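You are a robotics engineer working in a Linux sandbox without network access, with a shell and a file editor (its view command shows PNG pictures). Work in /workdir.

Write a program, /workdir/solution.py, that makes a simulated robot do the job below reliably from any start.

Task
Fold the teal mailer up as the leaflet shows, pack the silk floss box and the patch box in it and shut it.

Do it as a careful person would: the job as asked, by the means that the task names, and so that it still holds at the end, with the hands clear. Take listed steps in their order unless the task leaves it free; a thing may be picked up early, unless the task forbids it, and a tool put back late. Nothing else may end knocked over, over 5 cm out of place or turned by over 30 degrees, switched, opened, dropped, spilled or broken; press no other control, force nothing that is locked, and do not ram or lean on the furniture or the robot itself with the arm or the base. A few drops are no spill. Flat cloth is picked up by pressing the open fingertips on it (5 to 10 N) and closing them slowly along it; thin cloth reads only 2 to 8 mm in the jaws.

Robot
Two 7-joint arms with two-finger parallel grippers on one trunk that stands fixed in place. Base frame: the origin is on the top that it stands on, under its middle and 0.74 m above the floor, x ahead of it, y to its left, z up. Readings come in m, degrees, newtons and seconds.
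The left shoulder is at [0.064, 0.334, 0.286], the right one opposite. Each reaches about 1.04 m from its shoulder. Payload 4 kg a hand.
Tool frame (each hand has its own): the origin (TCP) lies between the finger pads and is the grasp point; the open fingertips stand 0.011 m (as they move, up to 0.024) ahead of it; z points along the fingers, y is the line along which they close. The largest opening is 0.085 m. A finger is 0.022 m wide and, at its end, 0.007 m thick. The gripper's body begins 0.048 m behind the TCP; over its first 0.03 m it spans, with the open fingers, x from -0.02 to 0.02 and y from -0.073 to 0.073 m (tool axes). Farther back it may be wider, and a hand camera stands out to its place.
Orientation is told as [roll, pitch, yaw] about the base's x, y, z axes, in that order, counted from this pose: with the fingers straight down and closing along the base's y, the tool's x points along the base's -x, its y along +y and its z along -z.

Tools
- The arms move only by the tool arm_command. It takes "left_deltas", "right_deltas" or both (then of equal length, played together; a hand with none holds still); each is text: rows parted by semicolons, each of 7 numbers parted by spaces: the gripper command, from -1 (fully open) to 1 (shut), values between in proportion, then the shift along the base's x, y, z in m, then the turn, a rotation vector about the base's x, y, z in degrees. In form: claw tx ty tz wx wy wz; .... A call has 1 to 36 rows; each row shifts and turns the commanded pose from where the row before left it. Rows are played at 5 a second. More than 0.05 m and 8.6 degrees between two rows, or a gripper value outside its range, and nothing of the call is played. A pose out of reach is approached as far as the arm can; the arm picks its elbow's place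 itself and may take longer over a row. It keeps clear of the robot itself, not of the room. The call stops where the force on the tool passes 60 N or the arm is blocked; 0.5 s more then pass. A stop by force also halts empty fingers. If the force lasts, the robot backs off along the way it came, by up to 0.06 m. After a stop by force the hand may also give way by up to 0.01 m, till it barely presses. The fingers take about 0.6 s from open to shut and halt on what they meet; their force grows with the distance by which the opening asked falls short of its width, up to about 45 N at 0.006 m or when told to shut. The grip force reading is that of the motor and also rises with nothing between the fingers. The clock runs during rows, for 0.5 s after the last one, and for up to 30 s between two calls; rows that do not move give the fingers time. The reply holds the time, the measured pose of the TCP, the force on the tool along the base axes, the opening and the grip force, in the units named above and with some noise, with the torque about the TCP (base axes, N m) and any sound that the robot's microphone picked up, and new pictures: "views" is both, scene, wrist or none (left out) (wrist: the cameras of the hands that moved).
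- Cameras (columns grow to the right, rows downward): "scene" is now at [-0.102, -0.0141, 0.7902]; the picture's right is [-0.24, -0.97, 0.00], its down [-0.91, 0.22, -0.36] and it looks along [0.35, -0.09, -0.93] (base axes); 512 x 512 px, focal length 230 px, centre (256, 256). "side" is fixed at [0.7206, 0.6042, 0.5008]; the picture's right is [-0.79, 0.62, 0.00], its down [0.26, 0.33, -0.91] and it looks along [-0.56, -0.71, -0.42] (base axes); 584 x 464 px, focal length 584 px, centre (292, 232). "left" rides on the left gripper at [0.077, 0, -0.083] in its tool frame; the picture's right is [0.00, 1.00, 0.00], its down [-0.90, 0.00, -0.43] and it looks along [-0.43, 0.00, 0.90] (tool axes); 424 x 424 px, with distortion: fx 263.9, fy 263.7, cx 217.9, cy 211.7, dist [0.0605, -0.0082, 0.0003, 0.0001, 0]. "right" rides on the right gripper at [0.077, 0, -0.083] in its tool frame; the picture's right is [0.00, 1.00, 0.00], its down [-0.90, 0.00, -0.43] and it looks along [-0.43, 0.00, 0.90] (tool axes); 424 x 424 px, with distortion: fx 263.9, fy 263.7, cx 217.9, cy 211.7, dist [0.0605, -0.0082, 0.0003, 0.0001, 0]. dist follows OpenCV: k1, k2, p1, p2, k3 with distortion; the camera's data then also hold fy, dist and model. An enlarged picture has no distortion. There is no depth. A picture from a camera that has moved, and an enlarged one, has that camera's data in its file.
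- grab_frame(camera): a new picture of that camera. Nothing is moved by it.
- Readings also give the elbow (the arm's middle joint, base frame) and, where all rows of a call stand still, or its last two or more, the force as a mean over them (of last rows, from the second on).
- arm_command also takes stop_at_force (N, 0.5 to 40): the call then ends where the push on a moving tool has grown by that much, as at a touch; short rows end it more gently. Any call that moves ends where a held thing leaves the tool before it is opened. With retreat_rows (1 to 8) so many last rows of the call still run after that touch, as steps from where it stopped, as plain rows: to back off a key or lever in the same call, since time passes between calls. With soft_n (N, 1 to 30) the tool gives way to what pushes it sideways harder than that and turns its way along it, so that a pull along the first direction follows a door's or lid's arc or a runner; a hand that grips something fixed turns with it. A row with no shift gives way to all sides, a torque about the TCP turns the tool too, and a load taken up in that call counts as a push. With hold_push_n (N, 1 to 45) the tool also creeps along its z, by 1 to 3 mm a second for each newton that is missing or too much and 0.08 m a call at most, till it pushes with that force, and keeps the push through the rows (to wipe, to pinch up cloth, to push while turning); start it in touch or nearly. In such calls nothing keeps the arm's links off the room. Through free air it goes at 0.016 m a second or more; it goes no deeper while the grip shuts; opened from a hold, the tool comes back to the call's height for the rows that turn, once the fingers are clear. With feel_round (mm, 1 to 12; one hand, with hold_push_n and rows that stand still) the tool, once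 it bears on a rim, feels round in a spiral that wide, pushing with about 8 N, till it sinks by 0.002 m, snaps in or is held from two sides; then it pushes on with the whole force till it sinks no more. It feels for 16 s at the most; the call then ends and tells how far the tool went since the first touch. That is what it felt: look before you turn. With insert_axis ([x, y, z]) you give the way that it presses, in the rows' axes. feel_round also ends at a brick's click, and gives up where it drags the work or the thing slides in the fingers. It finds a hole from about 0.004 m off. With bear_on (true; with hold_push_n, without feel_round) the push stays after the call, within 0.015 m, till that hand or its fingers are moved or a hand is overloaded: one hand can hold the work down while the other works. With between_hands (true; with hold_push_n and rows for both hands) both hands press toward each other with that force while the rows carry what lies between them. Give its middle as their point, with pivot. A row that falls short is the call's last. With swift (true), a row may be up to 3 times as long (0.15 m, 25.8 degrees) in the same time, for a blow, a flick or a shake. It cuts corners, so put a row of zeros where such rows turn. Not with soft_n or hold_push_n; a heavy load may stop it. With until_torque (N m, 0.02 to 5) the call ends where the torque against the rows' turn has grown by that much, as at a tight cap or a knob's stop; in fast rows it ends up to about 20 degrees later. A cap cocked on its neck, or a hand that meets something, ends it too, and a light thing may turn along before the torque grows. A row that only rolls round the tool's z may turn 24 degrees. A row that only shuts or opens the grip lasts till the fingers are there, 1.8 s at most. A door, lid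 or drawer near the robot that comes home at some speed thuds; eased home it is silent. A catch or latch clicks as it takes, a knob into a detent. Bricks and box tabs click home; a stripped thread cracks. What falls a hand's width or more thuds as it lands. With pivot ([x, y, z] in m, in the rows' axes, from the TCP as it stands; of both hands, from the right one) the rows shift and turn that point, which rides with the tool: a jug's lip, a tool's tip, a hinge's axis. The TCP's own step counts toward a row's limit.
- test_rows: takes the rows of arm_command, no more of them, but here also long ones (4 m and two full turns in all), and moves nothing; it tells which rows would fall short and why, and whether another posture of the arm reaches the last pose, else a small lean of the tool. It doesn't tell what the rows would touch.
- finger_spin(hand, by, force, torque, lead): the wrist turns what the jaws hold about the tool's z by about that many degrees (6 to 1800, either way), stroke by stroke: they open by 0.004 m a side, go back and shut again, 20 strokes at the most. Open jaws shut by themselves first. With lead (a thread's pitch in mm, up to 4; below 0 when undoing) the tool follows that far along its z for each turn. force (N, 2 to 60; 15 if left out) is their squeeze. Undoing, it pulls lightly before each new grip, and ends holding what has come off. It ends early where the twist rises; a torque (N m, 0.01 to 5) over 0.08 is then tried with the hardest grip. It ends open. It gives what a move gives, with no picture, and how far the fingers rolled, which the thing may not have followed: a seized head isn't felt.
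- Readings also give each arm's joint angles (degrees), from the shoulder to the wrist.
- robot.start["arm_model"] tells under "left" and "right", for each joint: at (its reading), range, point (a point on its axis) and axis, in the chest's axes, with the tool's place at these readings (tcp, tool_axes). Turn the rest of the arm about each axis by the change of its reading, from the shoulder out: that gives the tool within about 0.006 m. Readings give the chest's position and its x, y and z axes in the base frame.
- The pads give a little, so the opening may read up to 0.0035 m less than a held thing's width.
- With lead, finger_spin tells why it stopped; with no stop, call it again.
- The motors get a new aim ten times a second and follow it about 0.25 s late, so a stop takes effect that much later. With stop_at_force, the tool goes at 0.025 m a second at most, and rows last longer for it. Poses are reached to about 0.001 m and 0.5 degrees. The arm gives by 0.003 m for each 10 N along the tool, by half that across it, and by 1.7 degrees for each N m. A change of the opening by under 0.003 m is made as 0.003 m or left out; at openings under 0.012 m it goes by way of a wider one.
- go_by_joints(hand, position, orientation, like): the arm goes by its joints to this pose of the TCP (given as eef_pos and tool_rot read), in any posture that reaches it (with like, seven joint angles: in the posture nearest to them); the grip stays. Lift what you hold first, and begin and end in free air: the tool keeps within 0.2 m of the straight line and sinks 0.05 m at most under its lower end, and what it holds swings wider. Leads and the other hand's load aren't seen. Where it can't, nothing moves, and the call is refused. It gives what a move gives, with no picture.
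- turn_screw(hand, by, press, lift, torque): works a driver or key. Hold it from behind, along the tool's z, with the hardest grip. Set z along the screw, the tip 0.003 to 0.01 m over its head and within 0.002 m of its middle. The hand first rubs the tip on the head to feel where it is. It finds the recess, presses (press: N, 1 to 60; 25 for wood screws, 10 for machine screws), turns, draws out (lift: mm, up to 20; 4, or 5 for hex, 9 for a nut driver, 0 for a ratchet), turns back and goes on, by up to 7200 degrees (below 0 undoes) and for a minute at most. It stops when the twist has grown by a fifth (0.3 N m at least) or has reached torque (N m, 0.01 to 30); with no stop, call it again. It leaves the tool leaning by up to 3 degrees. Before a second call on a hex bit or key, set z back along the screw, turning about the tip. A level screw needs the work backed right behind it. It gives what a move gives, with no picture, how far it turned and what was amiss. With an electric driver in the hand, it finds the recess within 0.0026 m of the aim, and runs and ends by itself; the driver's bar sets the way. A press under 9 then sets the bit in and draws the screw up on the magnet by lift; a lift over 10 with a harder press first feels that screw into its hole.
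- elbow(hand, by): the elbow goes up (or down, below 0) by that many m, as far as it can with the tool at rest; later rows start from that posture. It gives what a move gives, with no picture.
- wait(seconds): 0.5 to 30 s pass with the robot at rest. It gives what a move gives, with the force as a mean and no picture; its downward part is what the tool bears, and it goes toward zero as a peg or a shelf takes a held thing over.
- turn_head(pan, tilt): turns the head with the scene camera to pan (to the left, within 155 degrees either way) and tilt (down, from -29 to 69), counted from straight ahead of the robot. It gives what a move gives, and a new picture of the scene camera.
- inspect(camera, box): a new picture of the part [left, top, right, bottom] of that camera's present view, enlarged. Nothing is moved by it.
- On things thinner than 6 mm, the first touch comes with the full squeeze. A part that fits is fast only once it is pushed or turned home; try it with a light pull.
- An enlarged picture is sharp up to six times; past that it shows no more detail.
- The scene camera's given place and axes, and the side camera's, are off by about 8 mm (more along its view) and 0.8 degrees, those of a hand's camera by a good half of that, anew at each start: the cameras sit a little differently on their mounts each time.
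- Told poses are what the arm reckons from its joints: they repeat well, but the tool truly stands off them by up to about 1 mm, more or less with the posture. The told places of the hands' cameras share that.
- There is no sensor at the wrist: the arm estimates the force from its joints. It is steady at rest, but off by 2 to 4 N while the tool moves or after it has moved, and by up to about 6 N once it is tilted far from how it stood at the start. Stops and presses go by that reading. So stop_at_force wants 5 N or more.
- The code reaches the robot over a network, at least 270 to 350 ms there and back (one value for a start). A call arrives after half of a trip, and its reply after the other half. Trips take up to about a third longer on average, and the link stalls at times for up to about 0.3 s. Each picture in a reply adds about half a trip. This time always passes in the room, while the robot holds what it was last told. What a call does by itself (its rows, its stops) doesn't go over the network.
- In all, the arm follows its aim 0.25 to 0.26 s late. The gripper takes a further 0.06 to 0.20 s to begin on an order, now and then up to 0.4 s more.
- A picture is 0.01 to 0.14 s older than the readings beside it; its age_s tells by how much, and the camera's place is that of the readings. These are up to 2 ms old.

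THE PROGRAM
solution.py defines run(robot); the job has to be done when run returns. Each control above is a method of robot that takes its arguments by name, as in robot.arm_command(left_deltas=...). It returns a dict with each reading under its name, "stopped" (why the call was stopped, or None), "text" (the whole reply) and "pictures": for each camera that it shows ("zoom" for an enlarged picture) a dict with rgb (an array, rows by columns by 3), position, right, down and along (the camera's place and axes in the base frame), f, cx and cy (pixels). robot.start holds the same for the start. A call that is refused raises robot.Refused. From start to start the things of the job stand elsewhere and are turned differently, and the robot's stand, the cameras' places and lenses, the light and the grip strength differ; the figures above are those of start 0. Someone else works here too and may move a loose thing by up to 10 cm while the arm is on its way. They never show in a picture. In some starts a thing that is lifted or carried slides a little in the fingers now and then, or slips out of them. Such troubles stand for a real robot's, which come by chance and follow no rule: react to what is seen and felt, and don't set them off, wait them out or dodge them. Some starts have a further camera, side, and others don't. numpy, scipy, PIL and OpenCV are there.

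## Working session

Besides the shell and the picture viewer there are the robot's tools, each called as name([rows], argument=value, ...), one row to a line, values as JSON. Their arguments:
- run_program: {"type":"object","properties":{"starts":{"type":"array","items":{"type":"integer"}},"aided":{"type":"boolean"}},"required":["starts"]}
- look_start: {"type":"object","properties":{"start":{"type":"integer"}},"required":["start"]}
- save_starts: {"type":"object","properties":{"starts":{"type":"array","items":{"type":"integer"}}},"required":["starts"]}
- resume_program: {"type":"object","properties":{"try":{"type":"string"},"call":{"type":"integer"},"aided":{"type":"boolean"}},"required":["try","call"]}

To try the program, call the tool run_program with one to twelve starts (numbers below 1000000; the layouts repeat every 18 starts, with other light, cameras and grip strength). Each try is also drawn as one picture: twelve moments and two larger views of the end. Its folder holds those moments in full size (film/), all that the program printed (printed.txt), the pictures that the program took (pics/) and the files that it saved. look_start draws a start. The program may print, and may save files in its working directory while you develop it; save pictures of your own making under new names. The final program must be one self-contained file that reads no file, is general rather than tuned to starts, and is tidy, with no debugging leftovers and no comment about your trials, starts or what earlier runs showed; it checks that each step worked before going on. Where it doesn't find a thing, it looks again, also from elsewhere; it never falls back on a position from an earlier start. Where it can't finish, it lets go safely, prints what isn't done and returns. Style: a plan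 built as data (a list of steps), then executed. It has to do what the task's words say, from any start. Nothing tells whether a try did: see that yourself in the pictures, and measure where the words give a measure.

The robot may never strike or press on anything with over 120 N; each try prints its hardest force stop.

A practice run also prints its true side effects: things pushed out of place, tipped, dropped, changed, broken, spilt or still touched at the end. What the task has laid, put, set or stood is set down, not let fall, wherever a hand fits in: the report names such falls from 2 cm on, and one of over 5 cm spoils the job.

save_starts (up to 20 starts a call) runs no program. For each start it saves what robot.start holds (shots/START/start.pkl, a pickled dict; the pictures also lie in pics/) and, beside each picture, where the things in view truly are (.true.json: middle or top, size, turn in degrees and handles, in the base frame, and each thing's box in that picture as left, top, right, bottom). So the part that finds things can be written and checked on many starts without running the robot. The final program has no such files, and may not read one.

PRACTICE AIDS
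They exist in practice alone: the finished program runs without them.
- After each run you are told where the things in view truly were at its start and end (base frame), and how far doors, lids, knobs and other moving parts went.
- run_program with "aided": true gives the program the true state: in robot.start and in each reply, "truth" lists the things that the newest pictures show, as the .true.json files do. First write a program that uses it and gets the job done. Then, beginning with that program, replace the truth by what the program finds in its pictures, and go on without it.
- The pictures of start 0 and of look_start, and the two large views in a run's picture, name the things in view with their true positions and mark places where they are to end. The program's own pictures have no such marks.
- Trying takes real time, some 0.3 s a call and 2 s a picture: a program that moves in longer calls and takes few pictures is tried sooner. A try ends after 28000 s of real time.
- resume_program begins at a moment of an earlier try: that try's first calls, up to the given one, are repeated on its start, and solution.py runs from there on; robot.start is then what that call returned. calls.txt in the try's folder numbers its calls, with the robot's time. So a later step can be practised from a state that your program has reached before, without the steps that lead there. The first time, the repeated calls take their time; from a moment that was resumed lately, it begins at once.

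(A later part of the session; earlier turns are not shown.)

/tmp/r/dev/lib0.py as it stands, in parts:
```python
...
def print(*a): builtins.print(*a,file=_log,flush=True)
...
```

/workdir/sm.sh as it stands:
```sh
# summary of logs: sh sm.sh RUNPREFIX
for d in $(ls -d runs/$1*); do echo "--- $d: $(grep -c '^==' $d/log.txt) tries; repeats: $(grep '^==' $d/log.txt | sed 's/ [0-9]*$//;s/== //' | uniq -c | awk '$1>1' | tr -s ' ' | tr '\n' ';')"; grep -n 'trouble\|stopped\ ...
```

```bash
cd /workdir; sh sm.sh 103 150 7; grep -c " ok " v/rnd2.txt; grep -v " ok " v/rnd2.txt | grep -v "^     slide" | cut -c1-200 | head -20
```

```text
--- runs/103_start112: 30 tries; repeats:  4 slide the blank within reach of both hands; 2 fold a front ear in; 2 fold a wing of the lid in; 2 pack the silk floss box;
118:   ! 352 ['heard: click']
133:   ! 414 ['heard: click']
--- runs/103_start113: 31 tries; repeats:  5 slide the blank within reach of both hands; 2 fold a front ear in; 2 raise a side wall; 2 fold a wing of the lid in;
8:   fits silk floss box [(array([0.109, 0.62 , 0.008]), np.float64(1.0), np.float64(0.98)), (array([0.109, 0.62 , 0.008]), np.float64(1.0), np.float6
116:   ! 361 ['heard: click']
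131:trouble with the step 'raise a side wall': the hands cannot both reach the mailer
143:   ! 439 ['heard: click']
168:   borne 0.944
--- runs/103_start114: 32 tries; repeats:  6 slide the blank within reach of both hands; 2 fold a front ear in; 2 fold a wing of the lid in; 2 pack the patch box;
2:PLACE 0 [0.1796 0.1877] 130 (array([0.1735, 0.1888]), 133, 'err [-2.5 10.8] -0.3 ')
17:TIGHT left -0.0021 [ 0.1077 -0.1131  0.1079] [0.1599 0.5612 0.1084]
122:   ! 371 ['heard: click']
137:   ! 433 ['heard: click']
--- runs/103_start115: 34 tries; repeats:  2 clear the silk floss box out of the way; 9 slide the blank within reach of both hands; 2 fold a front ear in; 2 fold a wing of the lid in;
1:PLACE 0 [ 0.1204 -0.158 ] 70 (array([ 0.1193, -0.1571]), 74, 'err [8.3 3.9] 1.7 ')
53:TIGHT left -0.0061 [0.2667 0.1879 0.3236] [ 0.1943 -0.0399  0.0585]
58:TIGHT left -0.0015 [ 0.1932 -0.0449  0.0665] [0.2667 0.1879 0.3236]
131:   ! 417 ['heard: click']
149:   ! 480 ['heard: click']
--- runs/103_start116: 31 tries; repeats:  3 slide the blank within reach of both hands; 2 crease the front wall; 2 fold a front ear in; 2 raise a side wall; 2 fold a wing of the lid in; 2 pack the silk floss box;
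3:PLACE 0 [0.1451 0.0988] -80 (array([0.1456, 0.0962]), -78, 'err [7.6 4.2] -0.9 ')
53:trouble with the step 'crease the front wall': the hands cannot both reach the mailer
103:trouble with the step 'raise a side wall': the hands cannot both reach the mailer
109:   borne 0.94
114:   ! 378 ['heard: click']
116:   borne 0.938
120:   borne 0.942
--- runs/103_start117: 32 tries; repeats:  3 slide the blank within reach of both hands; 4 fold a front ear in; 2 fold a wing of the lid in; 2 pack the silk floss box; 2 pack the patch box;
2:PLACE 0 [0.0858 0.1531] -170 (array([0.089 , 0.1536]), -175, 'err [-18.    5.6] 0.1 ')
108:   ! 393 ['heard: click']
123:   ! 455 ['heard: click']
148:trouble with the step 'pack the silk floss box': the silk floss box is not in the hand
--- runs/103_start130: 30 tries; repeats:  4 slide the blank within reach of both hands; 2 fold a front ear in; 2 fold a wing of the lid in; 2 pack the silk floss box;
2:PLACE 0 [ 0.1698 -0.0839] 100 (array([ 0.1721, -0.0836]), 97, 'err [6.1 5.4] -0.1 ')
117:   ! 350 ['heard: click']
133:   ! 412 ['heard: click']
--- runs/103_start131: 33 tries; repeats:  6 slide the blank within reach of both hands; 2 fold a front ear in; 2 raise a side wall; 2 fold a wing of the lid in; 2 pack the silk floss box;
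2:PLACE 0 [0.1253 0.1827] 10 (array([0.1216, 0.1818]), 9, 'err [ 4.6 -2.2] -0.8 ')
8:   fits silk floss box [(array([0.107, 0.622, 0.008]), np.float64(1.0), np.float64(0.99)), (array([0.107, 0.622, 0.008]), np.float64(1.0), np.float6
10:   fits patch box [(array([ 0.063, -0.106,  0.008]), np.float64(1.0), np.float64(0.98)), (array([0.587, 0.823, 0.008]), np.float64(1.0), np.float64
117:   ! 366 ['heard: click']
128:trouble with the step 'raise a side wall': the hands cannot both reach the mailer
140:   ! 443 ['heard: click']
179:trouble with the step 'pack the silk floss box': the silk floss box sits badly in the hand
--- runs/103_start132: 36 tries; repeats:  10 slide the blank within reach of both hands; 2 fold a front ear in; 2 fold a wing of the lid in; 2 pack the patch box;
4:PLACE 0 [0.1846 0.1778] 130 (array([0.1843, 0.1798]), 133, 'err [8.3 1.8] 0.6 ')
22:TIGHT left -0.002 [ 0.1071 -0.1141  0.1079] [0.16   0.5621 0.1084]
125:   ! 408 ['heard: click']
140:   ! 470 ['heard: click']
162:   borne 0.943
--- runs/103_start133: 34 tries; repeats:  2 clear the silk floss box out of the way; 7 slide the blank within reach of both hands; 2 fold a front ear in; 2 fold a wing of the lid in; 2 pack the silk floss box;
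1:PLACE 0 [ 0.1056 -0.163 ] 70 (array([ 0.1082, -0.1591]), 72, 'err [-2.8  1.9] -0.2 ')
118:   ! 387 ['heard: click']
135:   ! 450 ['heard: click']
166:   ! 538 ['stopped in row 5 (right hand): the held thing left the tool; the commanded pose is now the measured one']
167:trouble with the step 'pack the silk floss box': the right hand was stopped: stopped in row 5 (right hand): the held thing left the tool; the comm
168:   fits silk floss box []
--- runs/103_start134: 32 tries; repeats:  4 slide the blank within reach of both hands; 3 lift the front wall; 2 fold a front ear in; 2 raise a side wall; 2 fold a wing of the lid in; 2 pack the silk floss box;
3:PLACE 0 [0.1401 0.1087] -80 (array([0.1415, 0.1044]), -77, 'err [ 3.5 12.4] -0.2 ')
57:trouble with the step 'lift the front wall': the hands cannot both reach the mailer
119:trouble with the step 'raise a side wall': the hands cannot both reach the mailer
129:   ! 408 ['heard: click']
153:   ! 473 ['heard: click']
--- runs/103_start135: 30 tries; repeats:  3 slide the blank within reach of both hands; 3 fold a front ear in; 2 fold a wing of the lid in; 2 pack the patch box;
3:PLACE 0 [0.1055 0.1432] -180 (array([0.1029, 0.1443]), -176, 'err [-4.1 -3.7] -0.5 ')
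133:   ! 399 ['heard: click']
155:   ! 463 ['heard: click']
128
83 lay 13 mailer [ 0.21 -0.17] 81 boxes [(0.11, 0.07, -90), (0.2, -0.44, -86)] FAILED it did not work in 24 tries pushes 24 carries 1 None {'slack': ((4.0), 'right', 46, (0.216, -0.002, 0.074)), 'room
```

```bash
cd /workdir; sed -n 10p runs/103_start131/log.txt | cut -c1-300; for n in 117 135; do echo "-- $n"; grep -A4 "== fold a front ear" runs/103_start$n/log.txt | grep -v "ELBOW\|^--\|== fold a back\|== lift\|== stand" | sed 's/?//g' | cut -c1-210; done; cd /tmp/r; python3 dev/rnd.py 83 | grep "PUSH\|^83" | cut -c1-200 | awk '{ if ($1=="PUSH") {printf "%s %s %s %s %s %s %s -> %s %s %s\n",$2,$3,$4,$5,$6,$7,$8,$14,$15,$16} else print}' | head -12
```

```text
   fits patch box [(array([ 0.063, -0.106,  0.008]), np.float64(1.0), np.float64(0.98)), (array([0.587, 0.823, 0.008]), np.float64(1.0), np.float64(-0.88))]
-- 117
== fold a front ear in 185
hold left [ 0.1201 -0.0168  0.0051] [ 0.    0.17 -0.98] [-0.5  0.8  0.1] work [-0.1305 -0.0823  0.0677] [ 0.  0. -1.]
[194 561s] peak: front=95 back=76 tuck=28 fe+=-25 be+=-13 fe-=3 be-=86 | [0.164, 0.024, 0.002] 109  lag [-0.4  0.5  0.8] gap 0.0000
[203 581s] done: front=91 back=77 tuck=29 fe+=-25 be+=-13 be-=88 i-=8 | [0.163 0.022] 108 err [-1.   0.4] 0.2 i-+7 
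== fold a front ear in 203
draw left 0 0.021
hold left [0.1281 0.01   0.0082] [-0.44  0.   -0.9 ] [ 0.8  0.5 -0.4] work [-0.1406 -0.0664  0.0676] [ 0.  0. -1.]
[222 636s] peak: front=99 back=89 tuck=27 fe+=-25 be+=-13 o+=2 fe-=50 be-=86 o-=-8 t-=3 i-=2 | [0.161, 0.048, 0.004] 115 2 lag [-14.    0.6   2.1] gap 0.0000
[230 648s] done: front=91 back=88 tuck=29 fe+=-25 be+=-13 fe-=25 be-=88 t-=-6 i-=10 | [0.157 0.039] 110 err [-0.9  0.4] 0.2 t--7 i-+9 
== fold a front ear in 230
draw left 0 0.041
hold left [0.1281 0.01   0.0082] [-0.44  0.   -0.9 ] [ 0.8  0.5 -0.4] work [-0.1439 -0.0565  0.0675] [ 0.  0. -1.]
[249 703s] peak: front=93 back=89 tuck=28 fe+=-25 be+=-13 fe-=96 be-=86 | [0.183, 0.051, 0.002] 125 1 lag [-12.6  -1.7   1.8] gap 0.0000
[257 714s] done: front=88 back=85 tuck=27 fe+=-24 be+=-14 fe-=56 be-=88 t-=-9 i-=12 | [0.181 0.043] 122 err [-0.6  0.6] -0.3 t--10 i-+11 
== fold a front ear in 257
draw left 0 0.057
hold left [0.1281 0.01   0.0082] [-0.44  0.   -0.9 ] [ 0.8  0.5 -0.4] work [-0.1408 -0.0411  0.0679] [ 0.  0. -1.]
[276 765s] peak: front=79 back=88 tuck=28 fe+=-25 be+=-13 fe-=164 be-=86 | [0.192, 0.03, 0.002] 120  lag [-0.8  0.4  0.6] gap 0.0000
[284 777s] done: front=79 back=89 tuck=28 fe+=-25 be+=-13 fe-=88 be-=89 t-=-6 i-=11 | [0.19 0.03] 120 err [-1.6  0.4] -0.1 t--7 i-+10 
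== fold a front ear in 311
hold right [-0.1354  0.0036  0.0072] [-0.44  0.   -0.9 ] [-0.4 -0.9  0.2] work [ 0.1287 -0.0919  0.0606] [ 0.  0. -1.]
[319 874s] peak: front=72 back=78 tuck=28 fe+=172 be+=87 fe-=85 be-=86 | [0.191, -0.033, 0.002] 61  lag [-0.3 -0.4 -0.1] gap 0.0000
[327 887s] done: front=73 back=78 tuck=29 fe+=91 be+=88 i+=5 fe-=86 be-=87 t-=-4 i-=10 | [ 0.19  -0.032] 61 err [-1.1  1.5] -0.4  
-- 135
== fold a front ear in 189
hold left [ 0.12   -0.0168  0.0051] [ 0.    0.17 -0.98] [-0.5  0.8  0.1] work [-0.1308 -0.0821  0.0676] [ 0.  0. -1.]
   RAISED left [0.1118 0.1586 0.6666] [0.181, 0.1772, 0.6589]
[199 557s] peak: front=107 back=75 tuck=25 fe+=-45 be+=-11 fe-=5 be-=85 | [0.162, 0.039, 0.002] 112  lag [-16.5   4.   -1.9] gap 0.0000
== fold a front ear in 208
draw left 24 0.015
   RAISED left [0.0394 0.1014 0.6385] [0.1062, 0.0921, 0.6299]
== fold a front ear in 259
draw left 0 0.059
hold left [0.1281 0.01   0.0082] [-0.44  0.   -0.9 ] [ 0.8  0.5 -0.4] work [-0.1424 -0.0436  0.0674] [ 0.  0. -1.]
   RAISED left [0.2189 0.1813 0.6459] [0.263, 0.2283, 0.64]
== fold a front ear in 316
hold right [-0.1354 -0.0114  0.0072] [-0.44  0.   -0.9 ] [-0.4 -0.9  0.2] work [ 0.1288 -0.0916  0.0608] [ 0.  0. -1.]
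[324 871s] peak: front=72 back=76 tuck=25 fe+=172 be+=84 fe-=84 be-=85 | [0.198, -0.033, 0.002] 60  lag [-0.7 -0.3  0.1] gap 0.0000
[332 883s] done: front=73 back=77 tuck=26 fe+=90 be+=87 t+=-7 i+=6 fe-=85 be-=85 i-=9 | [ 0.197 -0.034] 60 err [-0.6 -0.8] 0.2 t+-8 i++6 
left False 0.1227 -0.068 -0.818 -0.575 0.17 -> 0.185 -0.267 45
left False 0.183 0.0424 -0.147 -0.989 0.17 -> 0.162 -0.336 9
left True 0.0 0.055 0.0 1.0 0.114 -> 0.151 -0.257 9
left False 0.183 0.0424 0.058 -0.998 0.05 -> 0.147 -0.273 -2
left True 0.0 0.055 0.259 0.966 0.05 -> 0.157 -0.24 -2
right False 0.03 0.2455 0.776 -0.631 0.03 -> 0.155 -0.256 -7
left True 0.0 0.055 -0.259 0.966 0.014 -> 0.154 -0.246 -7
left True 0.0 0.055 0.259 -0.966 0.014 -> 0.155 -0.256 -7
left True 0.0 0.055 -0.259 0.966 0.014 -> 0.154 -0.246 -7
left True 0.0 0.055 0.259 -0.966 0.014 -> 0.155 -0.256 -7
left True 0.0 0.055 -0.259 0.966 0.014 -> 0.154 -0.246 -7
left True 0.0 0.055 0.259 -0.966 0.014 -> 0.155 -0.256 -7
```

```bash
cd /workdir; awk '/== lift the front wall/,/== fold a front ear in 203/' runs/103_start117/log.txt | sed 's/?//g' | cut -c1-200; echo; awk '/== lift the front wall/,/== fold a front ear in 259/' runs/103_start135/log.txt | grep -v "ELBOW\|RAISED" | sed 's/?//g' | cut -c1-200 | tail -14; for d in runs/08[78]* runs/096* runs/103*; do echo $d $(grep -m1 -A6 "== fold a front ear" $d/log.txt | grep "peak" | sed 's/?//g' | grep -o "fe.=[0-9]* \|| .*" | tr '\n' ' '); done | cut -c6-90
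```

```text
== lift the front wall 126
draw left 0 0.016
   ELBOW 127 left 0.118 [0.02 0.42 0.69] [-0.08  0.36  0.68] [  7. -19. -40. 131. -18.  52. -70.] [0.17 0.11 0.24] [ 0.12 -0.18 -0.98] roll -100 slack 13
   RAISED left [0.0191 0.42   0.6948] [-0.0558, 0.3752, 0.6879]
hold right [-0.0959  0.003   0.0053] [-0.24  0.37 -0.9 ] [-0.9 -0.5  0. ] work [-0.062  -0.1265  0.03  ] [ 0.  0. -1.]
[145 410s] peak: front=54 back=88 tuck=28 be+=-13 be-=-13 | [0.191, 0.028, 0.002] 121 1 lag [-0.4 -6.7  3.5] gap 0.0000
[152 420s] done: front=24 back=87 tuck=27 be+=-13 be-=-12 i-=6 | [0.19  0.029] 121 err [-0.8  1.1] -0.0 i-+6 
== crease the front wall 152
hold right [-0.0819  0.0376  0.0094] [-0.56  0.14 -0.82] [ 0.7  0.5 -0.4] work [-0.035  -0.1223  0.0461] [-0.43 -0.26 -0.87]
   ELBOW 156 right 0.072 [ 0.3  -0.16  0.59] [ 0.34 -0.22  0.58] [ 22.  46. -18. 117. -20.  43.  12.] [ 0.21 -0.06  0.04] [-0.55  0.14 -0.82] roll -27 slack 28
   ELBOW 157 right 0.073 [ 0.31 -0.16  0.58] [ 0.35 -0.22  0.57] [ 22.  48. -18. 117. -21.  42.  13.] [ 0.21 -0.06  0.03] [-0.56  0.14 -0.82] roll -28 slack 28
[160 452s] peak: front=147 back=87 tuck=28 fe+=-26 be+=-13 fe-=-26 be-=-13 | [0.189, 0.028, 0.002] 121  lag [-0.7 -3.8  7.5] gap 0.0000
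[169 487s] done: front=91 back=87 tuck=27 fe+=-24 be+=-13 fe-=-25 be-=-12 t-=-4 i-=7 | [0.188 0.028] 121 err [-0.5  0.9] -0.0 i-+7 
== fold a back ear in 169
hold left [ 0.1286 -0.0048  0.006 ] [-0.27  0.14 -0.95] [ 0.8  0.5 -0.2] work [-0.1211  0.1128  0.0686] [-0.62  0.34 -0.71]
[177 513s] peak: front=90 back=76 tuck=28 fe+=-24 be+=-13 fe-=-24 be-=165 | [0.188, 0.027, 0.002] 121  lag [0.4 0.8 0.6] gap 0.0000
[185 524s] done: front=90 back=77 tuck=29 fe+=-25 be+=-13 fe-=-25 be-=86 t-=-4 i-=7 | [0.187 0.028] 121 err [-0.7  1. ] -0.0 i-+7 
== fold a front ear in 185
hold left [ 0.1201 -0.0168  0.0051] [ 0.    0.17 -0.98] [-0.5  0.8  0.1] work [-0.1305 -0.0823  0.0677] [ 0.  0. -1.]
[194 561s] peak: front=95 back=76 tuck=28 fe+=-25 be+=-13 fe-=3 be-=86 | [0.164, 0.024, 0.002] 109  lag [-0.4  0.5  0.8] gap 0.0000
[203 581s] done: front=91 back=77 tuck=29 fe+=-25 be+=-13 be-=88 i-=8 | [0.163 0.022] 108 err [-1.   0.4] 0.2 i-+7 
== fold a front ear in 203

[181 507s] peak: front=90 back=76 tuck=25 fe+=-24 be+=-11 fe-=-24 be-=165 | [0.187, 0.028, 0.002] 122  lag [ 0.9  0.1 -0.6] gap 0.0000
[189 518s] done: front=90 back=75 tuck=25 fe+=-24 be+=-12 fe-=-24 be-=85 i-=7 | [0.187 0.027] 122 err [-0.4 -0.7] 0.0 i-+6 
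== fold a front ear in 189
hold left [ 0.12   -0.0168  0.0051] [ 0.    0.17 -0.98] [-0.5  0.8  0.1] work [-0.1308 -0.0821  0.0676] [ 0.  0. -1.]
[199 557s] peak: front=107 back=75 tuck=25 fe+=-45 be+=-11 fe-=5 be-=85 | [0.162, 0.039, 0.002] 112  lag [-16.5   4.   -1.9] gap 0.0000
[208 576s] done: front=90 back=76 tuck=-4 fe+=-25 be+=-11 fe-=6 be-=86 t-=-6 i-=7 | [0.156 0.029] 108 err [ 0.1 -1.6] -0.1 tuck-29 t--7 i-+6 
== fold a front ear in 208
draw left 24 0.015
draw left 0 0.017
draw left 0 0.043
hold left [0.1281 0.01   0.0082] [-0.44  0.   -0.9 ] [ 0.8  0.5 -0.4] work [-0.1411 -0.0658  0.0675] [ 0.  0. -1.]
[251 698s] peak: front=93 back=88 tuck=25 fe+=-25 be+=-11 o+=2 fe-=91 be-=85 o-=-2 | [0.184, 0.059, 0.004] 121 2 lag [-9.8 -2.9  1.9] gap 0.0000
[259 709s] done: front=91 back=86 tuck=24 fe+=-24 be+=-11 i+=7 fe-=50 be-=86 t-=-6 i-=7 | [0.181 0.052] 118 err [-0.1 -1. ] -0.2 t--7 i-+6 
== fold a front ear in 259
087_start15 fe-=5 | [0.163, 0.025, 0.002] 109 lag [0.2 0.3 0.3] gap 0.0000
087_start2 fe-=87 | [0.161, 0.052, 0.003] 119 1 lag [-6.9 1.2 0.3] gap 0.0000
087_start21 fe-=6 | [0.16, 0.037, 0.002] 112 lag [-15.4 4.4 -1.9] gap 0.0000
087_start8 fe-=76 | [0.172, 0.055, 0.003] 118 1 lag [-11.1 -0.1 1.5] gap 0.0000
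088_start22 fe-=7 | [0.159, 0.039, 0.002] 113 1 lag [-14.9 3.7 -1.4] gap 0.0000
088_start24 fe-=61 | [0.162, 0.053, 0.004] 119 2 lag [-11.7 0.9 1.7] gap 0.0000
088_start27 fe-=17 | [0.157, 0.046, 0.002] 114 lag [-10.4 1.2 0.7] gap 0.0000
088_start28
088_start29 fe+=19 | [0.157, -0.042, 0.003] 66 1 lag [10.8 1.2 0.9] gap 0.0000
088_start30
088_start31 fe-=41 | [0.159, 0.043, 0.004] 116 2 lag [-10.8 -1.4 2.2] gap 0.0000
088_start32 fe-=58 | [0.162, 0.052, 0.005] 119 2 lag [-12.5 -0.3 1.7] gap 0.0000
088_start34 fe-=46 | [0.157, 0.046, 0.003] 113 1 lag [-11.2 1.9 0.3] gap 0.0000
088_start35 fe+=46 | [0.157, -0.045, 0.004] 65 2 lag [12.3 1.1 0.5] gap 0.0000
096_start36 fe-=91 | [0.169, 0.052, 0.004] 121 1 lag [-10. -1.5 2.2] gap 0.0000
096_start37 fe-=6 | [0.163, 0.025, 0.002] 110 lag [-0.8 0.1 0.6] gap 0.0000
096_start41
096_start43 fe+=20 | [0.158, -0.045, 0.002] 67 1 lag [10. 1.4 -0.4] gap 0.0000
096_start46 fe-=86 | [0.169, 0.046, 0.003] 118 1 lag [-14.4 1.9 1.6] gap 0.0000
096_start48
103_start112 fe-=50 | [0.16, 0.049, 0.004] 117 2 lag [-12.3 0.2 1.4] gap 0.0000
103_start113 fe+=58 | [0.163, -0.054, 0.004] 61 2 lag [11.7 -0.7 1.8] gap 0.0000
103_start114 fe-=20 | [0.156, 0.043, 0.002] 115 lag [-11.2 0.8 -0.1] gap 0.0000
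103_start115 fe+=48 | [0.163, -0.052, 0.003] 66 1 lag [10.6 0.2 0.8] gap 0.0000
103_start116 fe-=65 | [0.171, 0.055, 0.004] 118 2 lag [-13.1 0.2 2. ] gap 0.0000
103_start117 fe-=3 | [0.164, 0.024, 0.002] 109 lag [-0.4 0.5 0.8] gap 0.0000
103_start130 fe-=92 | [0.175, 0.052, 0.004] 123 1 lag [-9.5 -2.9 1.7] gap 0.0000
103_start131 fe+=12 | [0.156, -0.042, 0.002] 65 1 lag [11.7 1.2 0.1] gap 0.0000
103_start132 fe-=59 | [0.164, 0.054, 0.004] 118 2 lag [-12.7 -0.2 2.2] gap 0.0000
103_start133 fe+=16 | [0.158, -0.04, 0.004] 71 1 lag [11.7 0.8 2.5] gap 0.0000
103_start134 fe-=167 | [0.189, 0.029, 0.002] 119 lag [-1.3 0.6 -0.3] gap 0.0000
103_start135 fe-=5 | [0.162, 0.039, 0.002] 112 lag [-16.5 4. -1.9] gap 0.0000
```

```bash
cd /workdir; cat > dev/t18.py <<'E'
import glob,re,sys
rows=[]
for f in sorted(sum((glob.glob('runs/%s*/log.txt'%r) for r in sys.argv[1:]),[])):
    L=open(f).read().replace('?','').split('\n'); last=None; on=False
    for l in L:
        if l.startswith('=='): on='front ear' in l
        g=lambda k,l:int((re.search(re.escape(k)+r'=(-?\d+)',l) or [0,0])[1])
        if on and l.startswith('hold'): hold=l; s='+' if float(re.search(r'work \[ *(\S+)',l)[1])>0 else '-'
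        if on and 'peak:' in l: rows.append((g('front',last),g('fe'+s,last),g('front',l),g('fe'+s,l),g('o'+s,l),f[5:-8],s))
        if 'done:' in l: last=l
for r in sorted(rows): print('%d/%d>%d/%d'%r[:4],end='  ')
E
python3 dev/t18.py 087 088 096 103; echo; grep -l "peak.*fe" runs/0[5-8]*/log.txt | tr '\n' ' ' | cut -c1-600
```

```text
75/-21>70/172  75/-21>73/171  75/-20>93/123  75/-10>73/160  75/-9>68/172  76/-22>73/171  77/-23>72/172  77/-23>73/172  77/-22>72/172  77/-12>69/172  78/-25>72/172  78/-24>70/172  78/-23>74/171  78/-22>70/172  78/-22>72/172  78/-21>73/171  79/-25>72/171  79/-25>72/172  79/-24>72/172  79/-24>73/172  79/-23>71/172  79/-23>72/172  79/-23>72/172  79/-23>74/171  79/-23>74/172  79/-22>71/172  79/-22>74/169  80/-23>73/172  87/-8>97/20  87/22>75/164  88/-11>97/48  88/17>77/165  88/23>77/162  88/56>79/164  88/64>77/166  89/-20>76/167  89/-12>99/16  90/-25>95/3  90/-24>95/6  90/-24>98/20  90/-24>104/6  90/-24>106/7  90/-24>107/5  90/-23>93/86  90/-23>93/87  90/-23>93/91  90/-23>93/92  90/-23>94/5  90/-23>94/76  90/-23>97/12  90/-23>97/58  90/-23>97/58  90/-23>98/19  90/-23>98/46  90/-22>96/17  90/-22>96/61  90/-21>96/65  90/5>93/95  90/5>93/98  90/6>93/91  90/6>93/95  90/7>93/92  90/11>75/172  90/18>76/169  90/19>76/170  90/19>77/166  90/23>79/165  90/24>79/163  90/28>79/162  90/29>79/162  90/31>79/163  90/33>78/162  90/38>78/166  90/45>79/164  90/48>80/160  90/50>78/162  90/51>79/161  91/-26>99/41  91/-25>98/46  91/-25>98/50  91/-23>97/59  91/0>99/50  91/21>77/165  91/25>80/164  91/25>93/96  91/31>78/165  91/50>79/162  91/50>80/162  91/51>79/162  91/51>79/162  91/53>79/162  
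runs/065_start9/log.txt runs/074_start9/log.txt runs/076_start9/log.txt runs/077_start9/log.txt runs/080_start0/log.txt runs/080_start5/log.txt runs/080_start8/log.txt runs/080_start9/log.txt runs/082_start0/log.txt runs/082_start1/log.txt runs/082_start5/log.txt runs/085_start19/log.txt runs/085_start2/log.txt runs/085_start7/log.txt runs/087_start15/log.txt runs/087_start2/log.txt runs/087_start21/log.txt runs/087_start8/log.txt runs/088_start22/log.txt runs/088_start24/log.txt runs/088_start27/log.txt runs/088_start29/log.txt runs/088_start31/log.txt runs/088_start32/log.txt runs/088_start3
```

```bash
cd /workdir && wc -l src/*.py && cat src/g_front.py && cat src/e_skill.py
```

```text
    99 src/a_head.py
   152 src/b_model.py
   405 src/c_arms.py
    63 src/d_eyes.py
    95 src/d_fit.py
   164 src/d_sight.py
   123 src/d_things.py
   133 src/e_push.py
   169 src/e_skill.py
    77 src/e_wall.py
    95 src/f_carry.py
    74 src/g_front.py
    89 src/h_side.py
    66 src/i_lid.py
   286 src/j_pack.py
    47 src/k_shut.py
   138 src/l_job.py
   113 src/m_plan.py
  2388 total
# ---------------------------------------------------------------- the front wall and the ears

def front_flap(mailer, x):
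    return Flap(mailer.at(x, -HALF_WIDTH), -mailer.y, 0.056)


def lift_front_wall(job):
    mailer, s = job.mailer, end_ahead(job.mailer)
    flick(job, "front", front_flap(mailer, s * 0.062),
          [mailer.at(s * along, y, CARD) for along, y in (
              (0.055, 0), (0.055, 0.015), (0.07, 0.028), (0.1, 0), (0.1, 0.015))])


def crease_front_wall(job):
    mailer = job.mailer
    crease_wall(job, "front",
                ((sweep_path(flap, mailer.folds["front"], aside, 30),
                  [mailer.at(s * x, y, CARD) for y in (0.02, 0.028)])
                 for x in (0.085, 0.105, 0.135, 0.16) for s in SIDES
                 for flap in [front_flap(mailer, s * 0.035)] for aside in asides(flap)[:3]),
                [mailer.folded({"front": angle}) for angle in (60, 90, 120, 150)])


def finger_points(R, gap=0.0, fingers=SIDES):
    """Points along the edges of the fingers, from the point between their tips."""
    backs = np.arange(0, 0.05, 0.004)
    thick = np.interp(backs, (0, 0.017, 0.03, 0.05), (PAD_THICKNESS, 0.007, 0.014, 0.031))
    return np.array([R @ [i * PAD_WIDTH / 2, j * (gap / 2 + out), -back] for i in SIDES
                     for j in fingers for back, out in [(0, 0), *zip(backs, thick)]])


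def ear_path(mailer, name, first, last):
    """The shut fingertips push an ear round, till it nearly lies against its wall.

    On the way the hand's attitude goes from `first` to `last`."""
    wall_side, s = 1 if name[0] == "back ear" else -1, name[1]
    path = []
    for t in np.linspace(mailer.folds[name], 170, 15):
        R = turn(turn_between(first, last) * np.clip(t / 110, 0, 1)) @ first
        fingers = finger_points(R) + 0.014 * R[:, 2]
        now = mailer.folded({name: t})
        _, upward, inward = now.placings[name][0].T
        lead = (fingers[fingers @ upward * wall_side < 0.013] @ inward).max()
        touch = now.on(name, s * (EAR_X + 0.03), wall_side * (HALF_WIDTH + 0.03), -CARD / 2)
        path.append(tip_at(touch - lead * inward + 0.014 * R[:, 2], R))
    behind = shifted(path[0], 0.008 * wall_side * mailer.y)
    return [shifted(behind, 0.03 * s * mailer.x + 0.05 * UP),
            shifted(behind, 0.03 * s * mailer.x), behind] + path


def fold_ear(job, name):
    mailer, s = job.mailer, name[1]
    spots = far_end_spots(mailer, s, (0.11, 0.125))

    def toward(slant):
        return s * cos(slant) * mailer.x - sin(slant) * mailer.y

    if name[0] == "front ear":
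        turns = [[attitude(toward(camera), amount * toward(60))] * 2
                 for amount in (0, 12) for camera in (0, 90)]
    else:
        turns = [(attitude(toward(10), 45 * toward(slant)), attitude(toward(80), 22 * toward(70)))
                 for slant in (30, 42, 54)]
    options = ((ear_path(mailer, name, first, last), spots) for first, last in turns)
    with holding(job, options, [mailer]) as (side, path):
        job.rig.move(side, path[:10], 0.015)
        job.rig.move(side, path[10:], 0.008)
        dbg(job,'peak',side) #DBG
        job.rig.move(side, path[-2:8:-1], 0.015)
        job.rig.withdraw(side, 0.01 * s * mailer.x + 0.06 * UP)
        wall = PANELS[name].parent
        job.expect({name: 86, wall: min(mailer.folds[wall], 75)})


# ---------------------------------------------------------------- holding and folding flaps

TABLE_DEPTH = 0.27      # the table reaches at least this far ahead
Flap = namedtuple("Flap", "crease outward length")      # crease: a point on it, on the table


def swept(rig, side, path, count=7):
    """What an arm passes through on a path, as obstacles."""
    picks = np.unique(np.linspace(0, len(path) - 1, count).round().astype(int))
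    return joined(*(rig.arms[side].spheres(path[i]) for i in picks))


def can_follow(rig, side, path, *things):
    rolls = [rig.arms[side].roll(pose) for pose in path]
    return abs(np.diff(rolls)).max() < 120 and rig.fits(side, path, *things, room=0.003, alone=True)


def end_ahead(mailer):
    return np.sign(mailer.x[0])


def rim_spots(mailer, s):
    return [mailer.at(s * RIM_X, y, RIM_Z) for y in (0, -0.015)]


def far_end_spots(mailer, s, distances):
    """Spots so far beyond the mailer's middle, or on the other side wall once that stands."""
    if mailer.folds["outer", -s] > 80:
        return rim_spots(mailer, -s)
    return [mailer.at(-s * x, y, CARD) for x in distances for y in (0, -0.015)]


def find_hold(rig, side, spots, mailer, things):
    """A pose in which this hand can press one of the spots down, or None.

    It keeps off the slots in the floor, as a fingertip would stick in them."""
    slots = np.array([mailer.at(s * SLOT_X, y, CARD) for s in SIDES for y in (-0.006, 0.006)])
    spots = [spot for spot in spots if norm(slots - spot).min() > 0.0205 and spot[0] < TABLE_DEPTH]
    arm, obstacles = rig.arms[side], joined(POST, rig.furniture, things)
    best = (-np.inf, None)
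    for amount in (0, 10, 18, 26, 35):
        if best[0] > 0.016 - amount * 3e-4:
            break
        azimuths = np.linspace(0, 360, 1 + int(amount * 0.7), endpoint=False)
        for azimuth, spot, camera in itertools.product(azimuths, spots, (90, -90, 0, 180)):
            pose = poking(spot, attitude(heading(mailer.yaw + camera), amount * heading(azimuth)))
            if arm.slack(pose) > 4:
                room = min(arm.room(pose, obstacles), 0.016)
                if room > 0.002:
                    best = max(best, (room - amount * 3e-4, pose), key=lambda entry: entry[0])
    return best[1]


def pair_up(rig, options, states, *spared):
    """Of the options (path, spots), the first in which one hand can follow the path while the
    other one holds a spot down: (hand, path, hold), or None.

    The holding hand keeps off the mailer in all its states, the working one off what is spared."""
    panels = joined(*(state.spheres() for state in states))
    for path, spots in options:
        work_is_on_left = path[0].p[1] >= spots[0][1]
        for side in HANDS if work_is_on_left else reversed(HANDS):
            if can_follow(rig, side, path, *spared):
                things = joined(panels[panels[:, 2] > spots[0][2] + 0.002], swept(rig, side, path))
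                hold = find_hold(rig, OTHER[side], spots, states[0], things)
                if hold:
                    return side, path, hold
    return None


def hold_down(job, side, hold):
    job.rig.go(side, shifted(hold, 0.03 * UP), job.things())
    job.confirm_mailer()
    job.rig.press(side, hold)


@contextmanager
def holding(job, options, states, *spared):
    """One hand holds the mailer down while the other works; gives that hand and its path."""
    rig = job.rig
    found = pair_up(rig, options, states, *spared)
    if not found:
        raise NoRoom("the hands cannot both reach the mailer")
    side, path, hold = found
    print('hold',OTHER[side],job.mailer.axes.T@(tip_of(hold)-job.mailer.middle),hold.R[:,2].round(2),hold.R[:,0].round(1),'work',job.mailer.axes.T@(tip_of(path[0])-job.mailer.middle),path[0].R[:,2].round(2)) #DBG
    hold_down(job, OTHER[side], hold)
    rig.travel(side, path[0], job.things())
    yield side, path[1:]
    rig.travel(side, rig.arms[side].watching, job.things())
    rig.withdraw(OTHER[side], 0.04 * UP)


def flap_pose(flap, across, up, lean, aside):
    """The shut hand with the lower edge of its side that faces the crease at (across, up)."""
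    R = turn(cross(UP, flap.outward) * lean) @ attitude(flap.outward, aside)
    low = PAD_THICKNESS * sin(norm(aside))
    return tip_at(flap.crease + across * flap.outward + (up + low) * UP, R, x=-PAD_WIDTH / 2)


def asides(flap):
    """Leans along the crease, which may bring a flap within reach."""
    along = cross(UP, flap.outward)
    return [amount * along * (1 if along[0] > 0 else -1) for amount in (0, 12, 24, -12, 34)]


FLICK_PRELOAD = 0.008       # how far the hand is sent into a flap's edge
FLICK_DEPTH = 0.0025        # and into the table


def flick_path(flap, aside, angle=60):
    """The fingertips bear on the edge of a flat flap and take it up by friction."""
    path = [flap_pose(flap, flap.length + 0.012, up, 0, aside) for up in (0.03, -FLICK_DEPTH)]
    for t in np.linspace(0, angle, int(angle / 5) + 1):
        path.append(flap_pose(flap, (flap.length - FLICK_PRELOAD) * cos(t),
                              (flap.length - 0.55 * FLICK_PRELOAD) * sin(t) - FLICK_DEPTH * cos(t),
                              min(t, 15), aside))
    return path + [shifted(path[-1], 0.025 * (cos(angle) * flap.outward + sin(angle) * UP))]


def flick_options(mailer, flap, spots):
    return ((flick_path(flap, aside), spots) for aside in asides(flap)), [mailer]


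def flick(job, name, flap, spots):
    """Raise a flat flap so far that it stays off the table when it springs back."""
    rig = job.rig
    with holding(job, *flick_options(job.mailer, flap, spots)) as (side, path):
        rig.move(side, path[:2] + path[1:-1], 0.008)
        dbg(job,'peak',side) #DBG
        rig.withdraw(side, path[-1].p - path[-2].p)
        job.expect({name: 24})


def bearing_pose(flap, edge, angle, depth, lean, aside):
    """The shut hand behind a panel that stands at an angle, its tip so far in from the edge.

    `edge` is (across, up) of that edge on the panel's outer face, from the flap's crease."""
    slope = max(angle, 90 - lean)
    across, up = (edge - depth * np.array([cos(slope), sin(slope)])
                  + PAD_WIDTH * max(0, -sin(angle + lean)) * np.array([sin(angle), -cos(angle)]))
    return flap_pose(flap, across, max(up, 0.0005 + PAD_WIDTH * sin(lean)), lean, aside)


def from_outside(flap, path):
    return [shifted(path[0], 0.02 * flap.outward + up * UP) for up in (0.04, 0)] + path


def sweep_path(flap, start, aside, lean, end=170):
    """Push a raised flap up and over."""
    return from_outside(flap, [
        bearing_pose(flap, np.array([flap.length * cos(t) + CARD / 2 * sin(t),
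                                     flap.length * sin(t) + CARD / 2 * (1 - cos(t))]),
                     t, 0.013, lean, aside)
        for t in np.linspace(start, end, int((end - start) / 8) + 2)])


def crease_wall(job, name, options, states):
    """Bend a wall far over and keep it there till it will stand upright by itself."""
    rig = job.rig
    with holding(job, options, states) as (side, path):
        rig.move(side, path[:-6], 0.015)
        rig.move(side, path[-6:], 0.008)
        dbg(job,'peak',side) #DBG
        rig.wait(20)
        rig.move(side, path[-2:max(1, len(path) - 14):-1], 0.02)
        rig.withdraw(side, path[0].p - path[1].p + 0.05 * UP)
        job.expect({name: 88, **{(name + " ear", s): -22 for s in SIDES}})
```

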